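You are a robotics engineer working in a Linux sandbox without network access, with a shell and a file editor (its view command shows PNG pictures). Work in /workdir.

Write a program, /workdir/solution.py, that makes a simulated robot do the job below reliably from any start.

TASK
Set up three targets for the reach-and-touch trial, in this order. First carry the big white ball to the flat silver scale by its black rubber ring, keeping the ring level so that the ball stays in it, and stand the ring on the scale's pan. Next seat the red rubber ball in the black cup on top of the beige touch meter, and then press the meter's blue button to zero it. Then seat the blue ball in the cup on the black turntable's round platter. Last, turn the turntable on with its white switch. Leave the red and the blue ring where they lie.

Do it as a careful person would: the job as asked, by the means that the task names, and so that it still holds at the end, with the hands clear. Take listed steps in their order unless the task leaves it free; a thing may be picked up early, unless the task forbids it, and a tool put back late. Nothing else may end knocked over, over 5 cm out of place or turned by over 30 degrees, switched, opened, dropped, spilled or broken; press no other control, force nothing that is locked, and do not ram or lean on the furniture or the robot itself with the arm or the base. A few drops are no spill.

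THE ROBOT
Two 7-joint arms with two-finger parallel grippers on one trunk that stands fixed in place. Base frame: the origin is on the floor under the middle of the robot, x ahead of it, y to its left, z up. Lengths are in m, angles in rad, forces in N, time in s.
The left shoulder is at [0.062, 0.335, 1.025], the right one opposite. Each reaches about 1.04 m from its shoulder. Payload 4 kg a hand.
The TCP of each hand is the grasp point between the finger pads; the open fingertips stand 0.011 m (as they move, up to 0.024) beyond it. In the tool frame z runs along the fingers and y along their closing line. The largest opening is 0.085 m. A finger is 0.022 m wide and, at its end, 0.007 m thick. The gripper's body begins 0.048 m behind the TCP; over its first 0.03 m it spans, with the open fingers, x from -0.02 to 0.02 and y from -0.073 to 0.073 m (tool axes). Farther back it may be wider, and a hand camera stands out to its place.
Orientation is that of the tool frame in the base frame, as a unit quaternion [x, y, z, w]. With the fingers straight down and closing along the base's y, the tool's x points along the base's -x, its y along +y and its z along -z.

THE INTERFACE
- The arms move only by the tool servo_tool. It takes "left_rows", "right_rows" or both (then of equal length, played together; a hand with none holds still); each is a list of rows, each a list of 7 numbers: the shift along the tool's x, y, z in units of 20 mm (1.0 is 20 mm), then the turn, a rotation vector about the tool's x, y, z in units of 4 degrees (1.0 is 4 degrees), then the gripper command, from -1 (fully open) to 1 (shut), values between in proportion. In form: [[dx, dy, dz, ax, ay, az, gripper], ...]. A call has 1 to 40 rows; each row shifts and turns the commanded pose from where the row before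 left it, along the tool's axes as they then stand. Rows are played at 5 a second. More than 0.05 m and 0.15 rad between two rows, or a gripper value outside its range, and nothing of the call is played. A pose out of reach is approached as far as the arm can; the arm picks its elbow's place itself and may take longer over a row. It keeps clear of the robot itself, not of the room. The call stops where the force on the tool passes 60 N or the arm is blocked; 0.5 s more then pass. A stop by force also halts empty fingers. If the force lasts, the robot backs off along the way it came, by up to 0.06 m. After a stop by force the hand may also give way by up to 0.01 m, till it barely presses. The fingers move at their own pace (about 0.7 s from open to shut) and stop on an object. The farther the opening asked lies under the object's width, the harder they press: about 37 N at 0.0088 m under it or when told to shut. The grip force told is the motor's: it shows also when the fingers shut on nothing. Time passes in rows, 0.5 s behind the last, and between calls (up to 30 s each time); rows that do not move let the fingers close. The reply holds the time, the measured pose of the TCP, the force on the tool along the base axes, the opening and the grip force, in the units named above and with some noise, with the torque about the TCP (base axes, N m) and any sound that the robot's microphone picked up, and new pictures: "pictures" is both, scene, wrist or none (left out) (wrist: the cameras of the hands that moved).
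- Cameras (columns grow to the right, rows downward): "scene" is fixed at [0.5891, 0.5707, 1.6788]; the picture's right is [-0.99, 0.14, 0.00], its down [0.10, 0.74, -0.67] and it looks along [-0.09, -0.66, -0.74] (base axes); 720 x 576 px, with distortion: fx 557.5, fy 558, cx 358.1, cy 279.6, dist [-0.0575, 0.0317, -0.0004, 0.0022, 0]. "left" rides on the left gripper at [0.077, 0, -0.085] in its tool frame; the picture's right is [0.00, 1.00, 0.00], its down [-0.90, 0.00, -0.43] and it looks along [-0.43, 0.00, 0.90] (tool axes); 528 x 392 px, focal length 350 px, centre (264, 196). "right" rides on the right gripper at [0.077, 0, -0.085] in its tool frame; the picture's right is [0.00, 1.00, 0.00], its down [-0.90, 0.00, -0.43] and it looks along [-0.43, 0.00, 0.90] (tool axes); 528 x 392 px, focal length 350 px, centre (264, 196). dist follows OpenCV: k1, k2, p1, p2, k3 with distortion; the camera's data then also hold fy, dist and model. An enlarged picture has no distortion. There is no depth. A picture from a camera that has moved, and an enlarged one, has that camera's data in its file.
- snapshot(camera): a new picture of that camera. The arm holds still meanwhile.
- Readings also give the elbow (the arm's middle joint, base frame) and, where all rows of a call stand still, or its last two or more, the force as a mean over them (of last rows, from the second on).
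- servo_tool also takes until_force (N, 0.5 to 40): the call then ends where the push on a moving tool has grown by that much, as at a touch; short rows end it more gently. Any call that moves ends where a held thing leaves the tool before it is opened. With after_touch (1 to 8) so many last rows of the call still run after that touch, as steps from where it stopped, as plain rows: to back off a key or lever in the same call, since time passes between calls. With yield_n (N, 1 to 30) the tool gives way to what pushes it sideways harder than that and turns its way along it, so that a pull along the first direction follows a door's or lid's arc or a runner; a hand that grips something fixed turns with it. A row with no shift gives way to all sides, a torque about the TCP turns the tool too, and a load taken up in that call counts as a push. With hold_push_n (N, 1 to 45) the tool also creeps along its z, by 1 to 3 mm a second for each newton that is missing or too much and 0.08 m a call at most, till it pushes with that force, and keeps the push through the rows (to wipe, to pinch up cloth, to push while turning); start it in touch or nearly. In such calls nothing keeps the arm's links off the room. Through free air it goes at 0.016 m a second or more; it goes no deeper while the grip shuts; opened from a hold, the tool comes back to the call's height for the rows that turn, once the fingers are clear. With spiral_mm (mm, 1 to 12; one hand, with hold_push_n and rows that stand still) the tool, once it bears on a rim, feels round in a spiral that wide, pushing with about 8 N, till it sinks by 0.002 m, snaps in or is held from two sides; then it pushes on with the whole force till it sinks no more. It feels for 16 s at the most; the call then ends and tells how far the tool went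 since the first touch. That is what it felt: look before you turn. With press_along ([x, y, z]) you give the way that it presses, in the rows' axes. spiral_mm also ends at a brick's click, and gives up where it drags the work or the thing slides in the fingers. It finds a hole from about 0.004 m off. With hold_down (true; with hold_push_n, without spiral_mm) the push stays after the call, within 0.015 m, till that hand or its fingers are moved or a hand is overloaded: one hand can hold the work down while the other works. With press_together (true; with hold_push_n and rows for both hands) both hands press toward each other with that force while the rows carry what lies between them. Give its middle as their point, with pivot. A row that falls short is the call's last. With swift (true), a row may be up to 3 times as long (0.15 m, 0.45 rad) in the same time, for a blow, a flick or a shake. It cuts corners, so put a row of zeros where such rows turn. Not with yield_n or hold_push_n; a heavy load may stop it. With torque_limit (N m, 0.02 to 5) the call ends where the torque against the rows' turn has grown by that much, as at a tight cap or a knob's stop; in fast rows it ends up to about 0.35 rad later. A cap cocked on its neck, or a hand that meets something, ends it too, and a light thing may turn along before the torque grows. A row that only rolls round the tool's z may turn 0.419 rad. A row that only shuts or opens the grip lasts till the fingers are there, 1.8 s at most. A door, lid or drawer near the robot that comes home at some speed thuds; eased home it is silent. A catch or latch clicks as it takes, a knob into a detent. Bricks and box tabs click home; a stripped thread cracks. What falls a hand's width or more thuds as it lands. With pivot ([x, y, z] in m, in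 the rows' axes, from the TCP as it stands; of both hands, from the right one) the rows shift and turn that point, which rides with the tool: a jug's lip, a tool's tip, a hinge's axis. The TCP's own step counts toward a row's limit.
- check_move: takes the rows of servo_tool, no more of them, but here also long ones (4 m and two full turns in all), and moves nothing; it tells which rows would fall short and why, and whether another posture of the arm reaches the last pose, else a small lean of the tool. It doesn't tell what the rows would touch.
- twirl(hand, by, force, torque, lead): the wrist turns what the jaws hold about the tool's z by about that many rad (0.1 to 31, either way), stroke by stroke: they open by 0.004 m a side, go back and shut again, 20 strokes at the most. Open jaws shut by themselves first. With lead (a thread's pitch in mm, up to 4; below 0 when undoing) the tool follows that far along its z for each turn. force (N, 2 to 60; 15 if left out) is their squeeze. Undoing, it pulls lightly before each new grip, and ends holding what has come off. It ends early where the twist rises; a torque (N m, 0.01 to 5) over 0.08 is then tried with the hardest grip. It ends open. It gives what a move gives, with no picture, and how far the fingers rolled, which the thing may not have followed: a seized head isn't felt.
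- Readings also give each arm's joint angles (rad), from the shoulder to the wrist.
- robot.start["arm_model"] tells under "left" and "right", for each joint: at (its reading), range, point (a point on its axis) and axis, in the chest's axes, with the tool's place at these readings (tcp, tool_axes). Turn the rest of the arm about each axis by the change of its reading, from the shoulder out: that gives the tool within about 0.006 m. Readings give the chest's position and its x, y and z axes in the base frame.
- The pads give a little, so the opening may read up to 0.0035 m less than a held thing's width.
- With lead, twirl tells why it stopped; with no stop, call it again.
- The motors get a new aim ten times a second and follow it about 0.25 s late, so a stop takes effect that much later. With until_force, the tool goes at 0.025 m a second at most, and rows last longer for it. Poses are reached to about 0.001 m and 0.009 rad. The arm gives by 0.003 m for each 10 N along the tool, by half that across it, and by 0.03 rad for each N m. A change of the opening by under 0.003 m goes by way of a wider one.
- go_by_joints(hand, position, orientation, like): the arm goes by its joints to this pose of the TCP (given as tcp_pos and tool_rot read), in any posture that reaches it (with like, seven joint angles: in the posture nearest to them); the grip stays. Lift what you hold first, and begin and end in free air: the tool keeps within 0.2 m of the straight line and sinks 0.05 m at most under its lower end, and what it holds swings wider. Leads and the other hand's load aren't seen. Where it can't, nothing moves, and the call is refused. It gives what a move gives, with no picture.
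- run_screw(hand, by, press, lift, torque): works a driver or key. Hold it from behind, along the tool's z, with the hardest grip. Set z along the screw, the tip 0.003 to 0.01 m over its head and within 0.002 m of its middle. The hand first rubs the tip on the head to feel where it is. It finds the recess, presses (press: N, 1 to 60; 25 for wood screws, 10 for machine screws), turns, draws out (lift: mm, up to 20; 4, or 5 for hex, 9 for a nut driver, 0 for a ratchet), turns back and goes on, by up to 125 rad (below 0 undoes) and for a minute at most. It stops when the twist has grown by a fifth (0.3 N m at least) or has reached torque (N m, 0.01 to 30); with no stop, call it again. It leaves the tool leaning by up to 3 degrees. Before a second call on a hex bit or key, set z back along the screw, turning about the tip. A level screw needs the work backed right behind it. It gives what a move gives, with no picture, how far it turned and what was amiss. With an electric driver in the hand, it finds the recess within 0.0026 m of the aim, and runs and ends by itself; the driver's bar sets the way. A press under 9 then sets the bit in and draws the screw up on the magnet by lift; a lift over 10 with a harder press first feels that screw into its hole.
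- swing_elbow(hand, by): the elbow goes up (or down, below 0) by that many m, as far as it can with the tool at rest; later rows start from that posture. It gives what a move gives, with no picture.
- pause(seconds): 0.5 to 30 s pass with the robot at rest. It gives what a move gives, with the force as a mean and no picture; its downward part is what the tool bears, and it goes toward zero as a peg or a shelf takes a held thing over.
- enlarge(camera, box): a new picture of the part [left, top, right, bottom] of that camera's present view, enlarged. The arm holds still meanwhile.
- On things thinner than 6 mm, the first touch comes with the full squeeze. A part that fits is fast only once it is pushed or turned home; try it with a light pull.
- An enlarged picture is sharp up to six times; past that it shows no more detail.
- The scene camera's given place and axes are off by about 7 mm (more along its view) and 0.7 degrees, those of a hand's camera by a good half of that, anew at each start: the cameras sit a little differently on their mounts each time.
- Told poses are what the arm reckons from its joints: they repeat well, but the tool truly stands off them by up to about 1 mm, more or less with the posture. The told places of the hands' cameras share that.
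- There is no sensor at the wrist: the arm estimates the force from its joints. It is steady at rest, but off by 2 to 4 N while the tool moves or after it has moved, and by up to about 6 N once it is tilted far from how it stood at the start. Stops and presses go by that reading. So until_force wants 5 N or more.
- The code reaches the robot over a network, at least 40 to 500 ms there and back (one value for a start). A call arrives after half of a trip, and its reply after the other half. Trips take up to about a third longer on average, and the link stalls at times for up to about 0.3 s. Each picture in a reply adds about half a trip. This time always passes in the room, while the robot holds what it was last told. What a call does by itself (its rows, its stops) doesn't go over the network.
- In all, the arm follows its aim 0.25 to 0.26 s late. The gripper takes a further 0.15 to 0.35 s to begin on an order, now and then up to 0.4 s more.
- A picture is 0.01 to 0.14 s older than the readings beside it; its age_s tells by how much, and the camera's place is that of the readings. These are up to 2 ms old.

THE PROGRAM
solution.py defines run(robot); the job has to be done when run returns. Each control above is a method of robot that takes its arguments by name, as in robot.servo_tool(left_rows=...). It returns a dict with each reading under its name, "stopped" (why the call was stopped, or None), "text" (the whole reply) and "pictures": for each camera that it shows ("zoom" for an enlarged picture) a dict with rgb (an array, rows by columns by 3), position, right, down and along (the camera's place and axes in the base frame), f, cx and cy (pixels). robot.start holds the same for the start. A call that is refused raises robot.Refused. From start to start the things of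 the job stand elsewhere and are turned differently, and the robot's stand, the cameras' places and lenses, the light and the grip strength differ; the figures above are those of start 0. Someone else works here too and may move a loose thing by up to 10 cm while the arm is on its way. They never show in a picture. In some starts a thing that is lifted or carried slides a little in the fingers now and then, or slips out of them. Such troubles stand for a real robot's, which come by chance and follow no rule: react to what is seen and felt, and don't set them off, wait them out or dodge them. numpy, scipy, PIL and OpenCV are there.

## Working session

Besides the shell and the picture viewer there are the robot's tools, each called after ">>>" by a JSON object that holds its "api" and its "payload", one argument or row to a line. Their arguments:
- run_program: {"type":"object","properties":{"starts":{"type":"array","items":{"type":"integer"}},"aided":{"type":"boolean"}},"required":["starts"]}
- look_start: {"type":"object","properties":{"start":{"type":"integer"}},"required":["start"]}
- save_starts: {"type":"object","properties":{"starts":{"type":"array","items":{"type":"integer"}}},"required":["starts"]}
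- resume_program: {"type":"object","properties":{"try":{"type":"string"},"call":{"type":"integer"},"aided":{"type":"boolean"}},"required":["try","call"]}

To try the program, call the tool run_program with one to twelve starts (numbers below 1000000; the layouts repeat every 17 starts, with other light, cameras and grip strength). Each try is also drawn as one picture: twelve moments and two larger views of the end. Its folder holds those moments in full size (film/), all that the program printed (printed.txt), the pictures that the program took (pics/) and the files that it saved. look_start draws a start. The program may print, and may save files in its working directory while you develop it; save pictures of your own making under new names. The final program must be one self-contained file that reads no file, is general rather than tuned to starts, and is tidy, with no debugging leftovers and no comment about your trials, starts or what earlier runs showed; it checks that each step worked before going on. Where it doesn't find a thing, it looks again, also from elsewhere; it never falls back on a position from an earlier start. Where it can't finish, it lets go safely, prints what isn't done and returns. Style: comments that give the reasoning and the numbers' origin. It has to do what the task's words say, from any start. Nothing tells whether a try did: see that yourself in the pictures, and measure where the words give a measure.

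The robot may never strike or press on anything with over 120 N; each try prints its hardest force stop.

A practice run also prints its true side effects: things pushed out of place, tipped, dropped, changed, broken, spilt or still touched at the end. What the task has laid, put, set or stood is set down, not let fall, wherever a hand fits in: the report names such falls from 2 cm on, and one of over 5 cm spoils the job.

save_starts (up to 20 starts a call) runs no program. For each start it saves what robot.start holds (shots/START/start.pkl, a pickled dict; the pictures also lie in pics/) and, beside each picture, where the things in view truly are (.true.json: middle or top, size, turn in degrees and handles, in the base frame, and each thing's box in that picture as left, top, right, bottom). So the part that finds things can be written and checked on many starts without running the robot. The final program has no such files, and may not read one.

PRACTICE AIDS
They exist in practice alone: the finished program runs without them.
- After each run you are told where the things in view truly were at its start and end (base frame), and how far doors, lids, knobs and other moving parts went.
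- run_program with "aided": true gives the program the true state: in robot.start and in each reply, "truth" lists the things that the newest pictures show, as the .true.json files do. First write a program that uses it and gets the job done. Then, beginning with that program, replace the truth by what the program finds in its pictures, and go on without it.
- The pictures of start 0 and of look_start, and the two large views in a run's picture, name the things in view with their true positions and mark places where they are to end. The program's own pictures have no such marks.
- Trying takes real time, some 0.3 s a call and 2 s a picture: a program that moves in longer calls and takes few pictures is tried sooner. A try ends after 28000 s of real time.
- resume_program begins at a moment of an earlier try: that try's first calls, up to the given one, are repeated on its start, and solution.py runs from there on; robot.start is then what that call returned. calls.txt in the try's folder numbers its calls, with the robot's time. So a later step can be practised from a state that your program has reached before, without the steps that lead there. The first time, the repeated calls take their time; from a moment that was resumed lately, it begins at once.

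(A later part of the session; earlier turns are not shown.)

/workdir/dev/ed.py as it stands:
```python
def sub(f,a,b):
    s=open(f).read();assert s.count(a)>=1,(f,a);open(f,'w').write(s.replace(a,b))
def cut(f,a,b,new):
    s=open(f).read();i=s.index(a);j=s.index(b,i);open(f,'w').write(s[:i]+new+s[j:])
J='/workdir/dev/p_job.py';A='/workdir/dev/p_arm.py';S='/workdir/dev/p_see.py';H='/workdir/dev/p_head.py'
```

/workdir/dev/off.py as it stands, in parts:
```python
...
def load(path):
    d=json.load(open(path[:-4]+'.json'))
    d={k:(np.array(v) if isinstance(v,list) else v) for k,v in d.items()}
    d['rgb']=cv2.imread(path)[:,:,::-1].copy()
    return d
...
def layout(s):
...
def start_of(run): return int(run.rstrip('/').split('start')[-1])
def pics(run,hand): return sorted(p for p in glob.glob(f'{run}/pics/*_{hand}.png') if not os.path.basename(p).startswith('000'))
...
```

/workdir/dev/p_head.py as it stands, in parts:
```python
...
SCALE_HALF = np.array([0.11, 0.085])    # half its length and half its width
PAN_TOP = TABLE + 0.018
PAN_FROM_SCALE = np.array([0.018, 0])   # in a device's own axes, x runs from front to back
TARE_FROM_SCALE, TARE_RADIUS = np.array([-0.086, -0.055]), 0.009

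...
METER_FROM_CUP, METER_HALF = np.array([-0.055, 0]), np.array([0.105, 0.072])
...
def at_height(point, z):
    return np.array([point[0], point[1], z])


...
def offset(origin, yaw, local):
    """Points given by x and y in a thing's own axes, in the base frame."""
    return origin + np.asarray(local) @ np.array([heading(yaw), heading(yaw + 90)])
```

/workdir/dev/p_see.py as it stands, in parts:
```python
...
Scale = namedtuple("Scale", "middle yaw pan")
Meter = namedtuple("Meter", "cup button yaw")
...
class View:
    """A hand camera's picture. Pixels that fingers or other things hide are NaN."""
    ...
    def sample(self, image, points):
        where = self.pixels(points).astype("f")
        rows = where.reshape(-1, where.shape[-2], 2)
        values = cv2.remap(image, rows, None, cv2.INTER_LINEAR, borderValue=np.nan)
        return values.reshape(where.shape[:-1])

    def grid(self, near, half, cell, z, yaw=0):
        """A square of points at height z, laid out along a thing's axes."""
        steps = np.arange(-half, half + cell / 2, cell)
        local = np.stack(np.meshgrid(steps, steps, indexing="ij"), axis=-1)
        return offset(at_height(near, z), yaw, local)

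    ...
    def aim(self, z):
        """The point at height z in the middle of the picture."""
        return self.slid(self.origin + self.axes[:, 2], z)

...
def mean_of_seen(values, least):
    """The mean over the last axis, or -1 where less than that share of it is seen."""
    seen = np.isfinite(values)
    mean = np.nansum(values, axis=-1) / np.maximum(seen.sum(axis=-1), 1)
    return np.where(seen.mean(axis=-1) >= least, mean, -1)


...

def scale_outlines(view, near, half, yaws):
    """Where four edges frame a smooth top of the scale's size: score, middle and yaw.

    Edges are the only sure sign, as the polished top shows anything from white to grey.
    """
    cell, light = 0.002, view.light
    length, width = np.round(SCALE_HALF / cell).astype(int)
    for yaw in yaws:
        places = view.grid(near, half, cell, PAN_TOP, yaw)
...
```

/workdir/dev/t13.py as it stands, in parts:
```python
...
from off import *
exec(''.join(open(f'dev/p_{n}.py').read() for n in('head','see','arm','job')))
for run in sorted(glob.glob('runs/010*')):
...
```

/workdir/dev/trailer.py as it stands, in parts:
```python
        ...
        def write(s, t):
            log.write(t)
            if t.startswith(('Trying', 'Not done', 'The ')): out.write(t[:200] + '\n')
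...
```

```bash
cd /workdir && cat > /tmp/e.py <<'EOF'
exec(open('/workdir/dev/ed.py').read())
s=open(S).read()
s=s[:s.index('def scale_outlines(')]+'''def score_scale(flat, cell):
    """For each cell of a level map, how well four edges frame a scale centred on it.

    Edges are the only sure sign, as the polished top shows anything from white to grey.
    """
    half = np.round(SCALE_HALF / cell).astype(int)
    length, width = 2 * half - 15                       # without the rounded corners
    steps = [np.abs(np.gradient(flat, axis=axis)) for axis in (0, 1)]
    shares = []
    for axis, side in enumerate([(width, 1), (1, length)]):
        # The share of a side that shows an edge running the right way. The less of it is
        # seen, the nearer that share is taken to a half.
        edges = np.clip((steps[axis] - steps[1 - axis]) / 0.04, 0, 1)
        shares.append((cv2.blur(np.nan_to_num(edges), side) + 0.1)
                      / (cv2.blur(np.isfinite(edges).astype("f"), side) + 0.2))
    score = 0
    for size in np.linspace(0.96, 1.04, 5):             # the camera may sit 2 cm off its told height
        sides = [np.roll(shares[axis], round(way * size * SCALE_HALF[axis] / cell), axis)
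                 for axis in (0, 1) for way in (-1, 1)]
        score = np.maximum(score, 0.75 * np.mean(sides, axis=0) + 0.25 * np.min(sides, axis=0))
    # Within the edges the top is smooth, and on the whole no darker than the table.
    rough, seen, level = (cv2.blur(np.nan_to_num(image).astype("f"), (width, length))
                          for image in (np.maximum(*steps) > 0.1, np.isfinite(flat), flat))
    inside = np.zeros(flat.shape, bool)
    inside[half[0]:-half[0], half[1]:-half[1]] = True
    return np.where(inside & (seen > 0.4) & (level > -0.2), score - rough, 0)


def find_scale(view, meter, before=None):
    """The scale, anywhere in the picture or near where it was before."""
    if meter is None:
        return None
    cell, light = 0.002, view.light
    near, half = (view.aim(PAN_TOP), 0.36) if before is None else (before.middle, 0.25)
    yaws = np.arange(-90, 90, 2) if before is None else before.yaw + np.arange(-40, 41, 2)
    # The meter's top has much the same outline, so it is left out.
    meter_middle = offset(at_height(meter.cup, PAN_TOP), meter.yaw, METER_FROM_CUP)
    matches = []
    for yaw in yaws:
        places = view.grid(near, half, cell, PAN_TOP, yaw)
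        score = score_scale(view.sample(light, places), cell)
        score[np.linalg.norm(places - meter_middle, axis=-1) < 0.13] = 0
        matches.append((score.max(), places[score == score.max()][0], yaw))
    score, middle, yaw = max(matches, key=lambda match: match[0])
    DBG['scale']=score;print('SCALE',score,middle,yaw)
    # The whole scale scores over 0.8, and one that the other hand partly hides over 0.65.
    if score < 0.6:
        return None
    if before is None:
        # At first sight, the sharp print of the display or of the tare button has to bear
        # the outline out: it has 3 times the detail of the maker's name at the back.
        detail = np.abs(light - cv2.GaussianBlur(light, (0, 0), 2))
        front, back = (max(mean_of_seen(view.sample(detail, view.grid(
            offset(middle, facing, spot), 0.01, 0.001, PAN_TOP).reshape(-1, 3)), 0.8)
            for spot in SCALE_PRINT) for facing in (yaw, yaw + 180))
        DBG['fb']=(front,back)
        if max(front, back) < 0.06:
            return None
        yaw += 180 * (back > front)
    return Scale(middle, yaw, offset(middle, yaw, PAN_FROM_SCALE))


DBG={}
'''
open(S,'w').write(s)
sub(H,'TARE_FROM_SCALE, TARE_RADIUS = np.array([-0.086, -0.055]), 0.009','SCALE_PRINT = [[-0.086, 0], [-0.086, -0.055]]           # the display and the tare button')
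EOF
python /tmp/e.py
cat > dev/t9.py <<'EOF'
import sys,time,warnings;sys.path.insert(0,'dev')
from off import *
src=''.join(open(f'dev/p_{n}.py').read() for n in('head','see','arm','job'))
exec(src.replace(";print('SCALE',score,middle,yaw)",""))
for run in sys.argv[1:]:
    s=start_of(run);L=layout(s);true=L['pan']-[.018,0,0];M=Meter(L['seat'],L['button'],0)
    print(s,end=': ')
    for h in('left','right'):
        P=pics(run,h);bal=np.median(load(P[0])['rgb'][:240].reshape(-1,3),axis=0).astype('f')+4
        for p in P[:2] if s!=105 else P[:5]:
            v=View(load(p),bal,np.zeros(6));DBG.clear();t=time.time()
            sc=find_scale(v,M)
            print(os.path.basename(p)[:5],sc and (((sc.pan-L['pan'])[:2]*1000).round().astype(int).tolist(),int(sc.yaw)),round(float(DBG['scale']),2),np.round(DBG.get('fb',[]),2).tolist(),end=' | ')
    print(round(time.time()-t,1),flush=True)
EOF
(python dev/t9.py runs/010_start10[1-6] > /tmp/a.txt & python dev/t9.py runs/010_start10[7-9] runs/010_start11* > /tmp/b.txt; wait); cat /tmp/a.txt /tmp/b.txt | sed 's/0000[0-9]*//g;s/9999[0-9]*/9/g'
```

```text
101: 003_l None 0.55 [] | 017_l ([-3, 0], 0) 0.78 [0.1, 0.01] | 006_r None 0.65 [-1.0, -1.0] | 008_r ([0, -1], 0) 0.88 [0.08, 0.01] | 2.6
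102: 003_l None 0.6 [-1.0, 0.01] | 018_l ([5, 3], 0) 0.82 [0.11, 0.0] | 006_r ([-3, 3], 0) 0.73 [0.13, 0.03] | 008_r ([-6, 8], 0) 0.88 [0.11, 0.01] | 2.4
103: 003_l None 0.68 [-1.0, 0.02] | 017_l ([8, -2], 0) 0.91 [0.11, 0.0] | 006_r None 0.52 [] | 008_r ([0, 1], 0) 0.87 [0.1, 0.03] | 2.4
104: 003_l None 0.58 [] | 018_l ([-1, -2], 0) 0.86 [0.16, 0.01] | 006_r None 0.63 [-1.0, -1.0] | 009_r ([0, 1], 0) 0.86 [0.12, 0.01] | 2.2
105: 003_l ([485, 309], -90) 0.61 [0.06, 0.01] | 012_l None 0.84 [-1.0, 0.0] | 018_l None 0.62 [-1.0, 0.01] | 023_l None 0.58 [] | 032_l ([485, 309], -90) 0.62 [0.07, 0.01] | 006_r None 0.55 [] | 008_r ([4, 3], 0) 0.75 [0.2, 0.02] | 015_r None 0.55 [] | 020_r None 0.54 [] | 025_r None 0.71 [-1.0, 0.02] | 2.2
106: 003_l None 0.53 [] | 017_l ([0, 2], 0) 0.85 [0.14, 0.05] | 006_r None 0.71 [-1.0, 0.02] | 008_r ([2, -4], 0) 0.88 [0.12, 0.03] | 2.2
107: 003_l None 0.68 [-1.0, 0.01] | 012_l ([0, -1], 0) 0.87 [0.13, 0.04] | 006_r None 0.45 [] | 008_r ([0, 0], 0) 0.85 [0.1, 0.04] | 2.2
108: 003_l ([3, 6], 0) 0.64 [0.11, 0.0] | 017_l ([0, 3], 0) 0.9 [0.16, 0.0] | 006_r None 0.52 [] | 008_r ([1, 2], 0) 0.89 [0.12, 0.01] | 2.3
109: 003_l None 0.54 [] | 018_l ([1, -3], 0) 0.87 [0.1, 0.03] | 006_r None 0.7 [-1.0, 0.02] | 008_r ([0, 1], 0) 0.88 [0.14, 0.04] | 2.1
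110: 003_l None 0.64 [-1.0, 0.01] | 017_l ([6, 6], 0) 0.89 [0.2, 0.01] | 006_r None 0.49 [] | 008_r ([1, 7], 0) 0.87 [0.11, 0.01] | 2.2
111: 003_l None 0.64 [0.0, -1.0] | 012_l None 0.88 [-1.0, 0.01] | 006_r None 0.47 [] | 008_r ([7, -2], -2) 0.85 [0.09, 0.03] | 2.5
112: 003_l None 0.49 [] | 017_l ([4, 0], 0) 0.82 [0.14, 0.01] | 006_r ([0, -5], 0) 0.73 [0.14, 0.02] | 008_r ([3, -5], 0) 0.87 [0.14, 0.01] | 2.4
```

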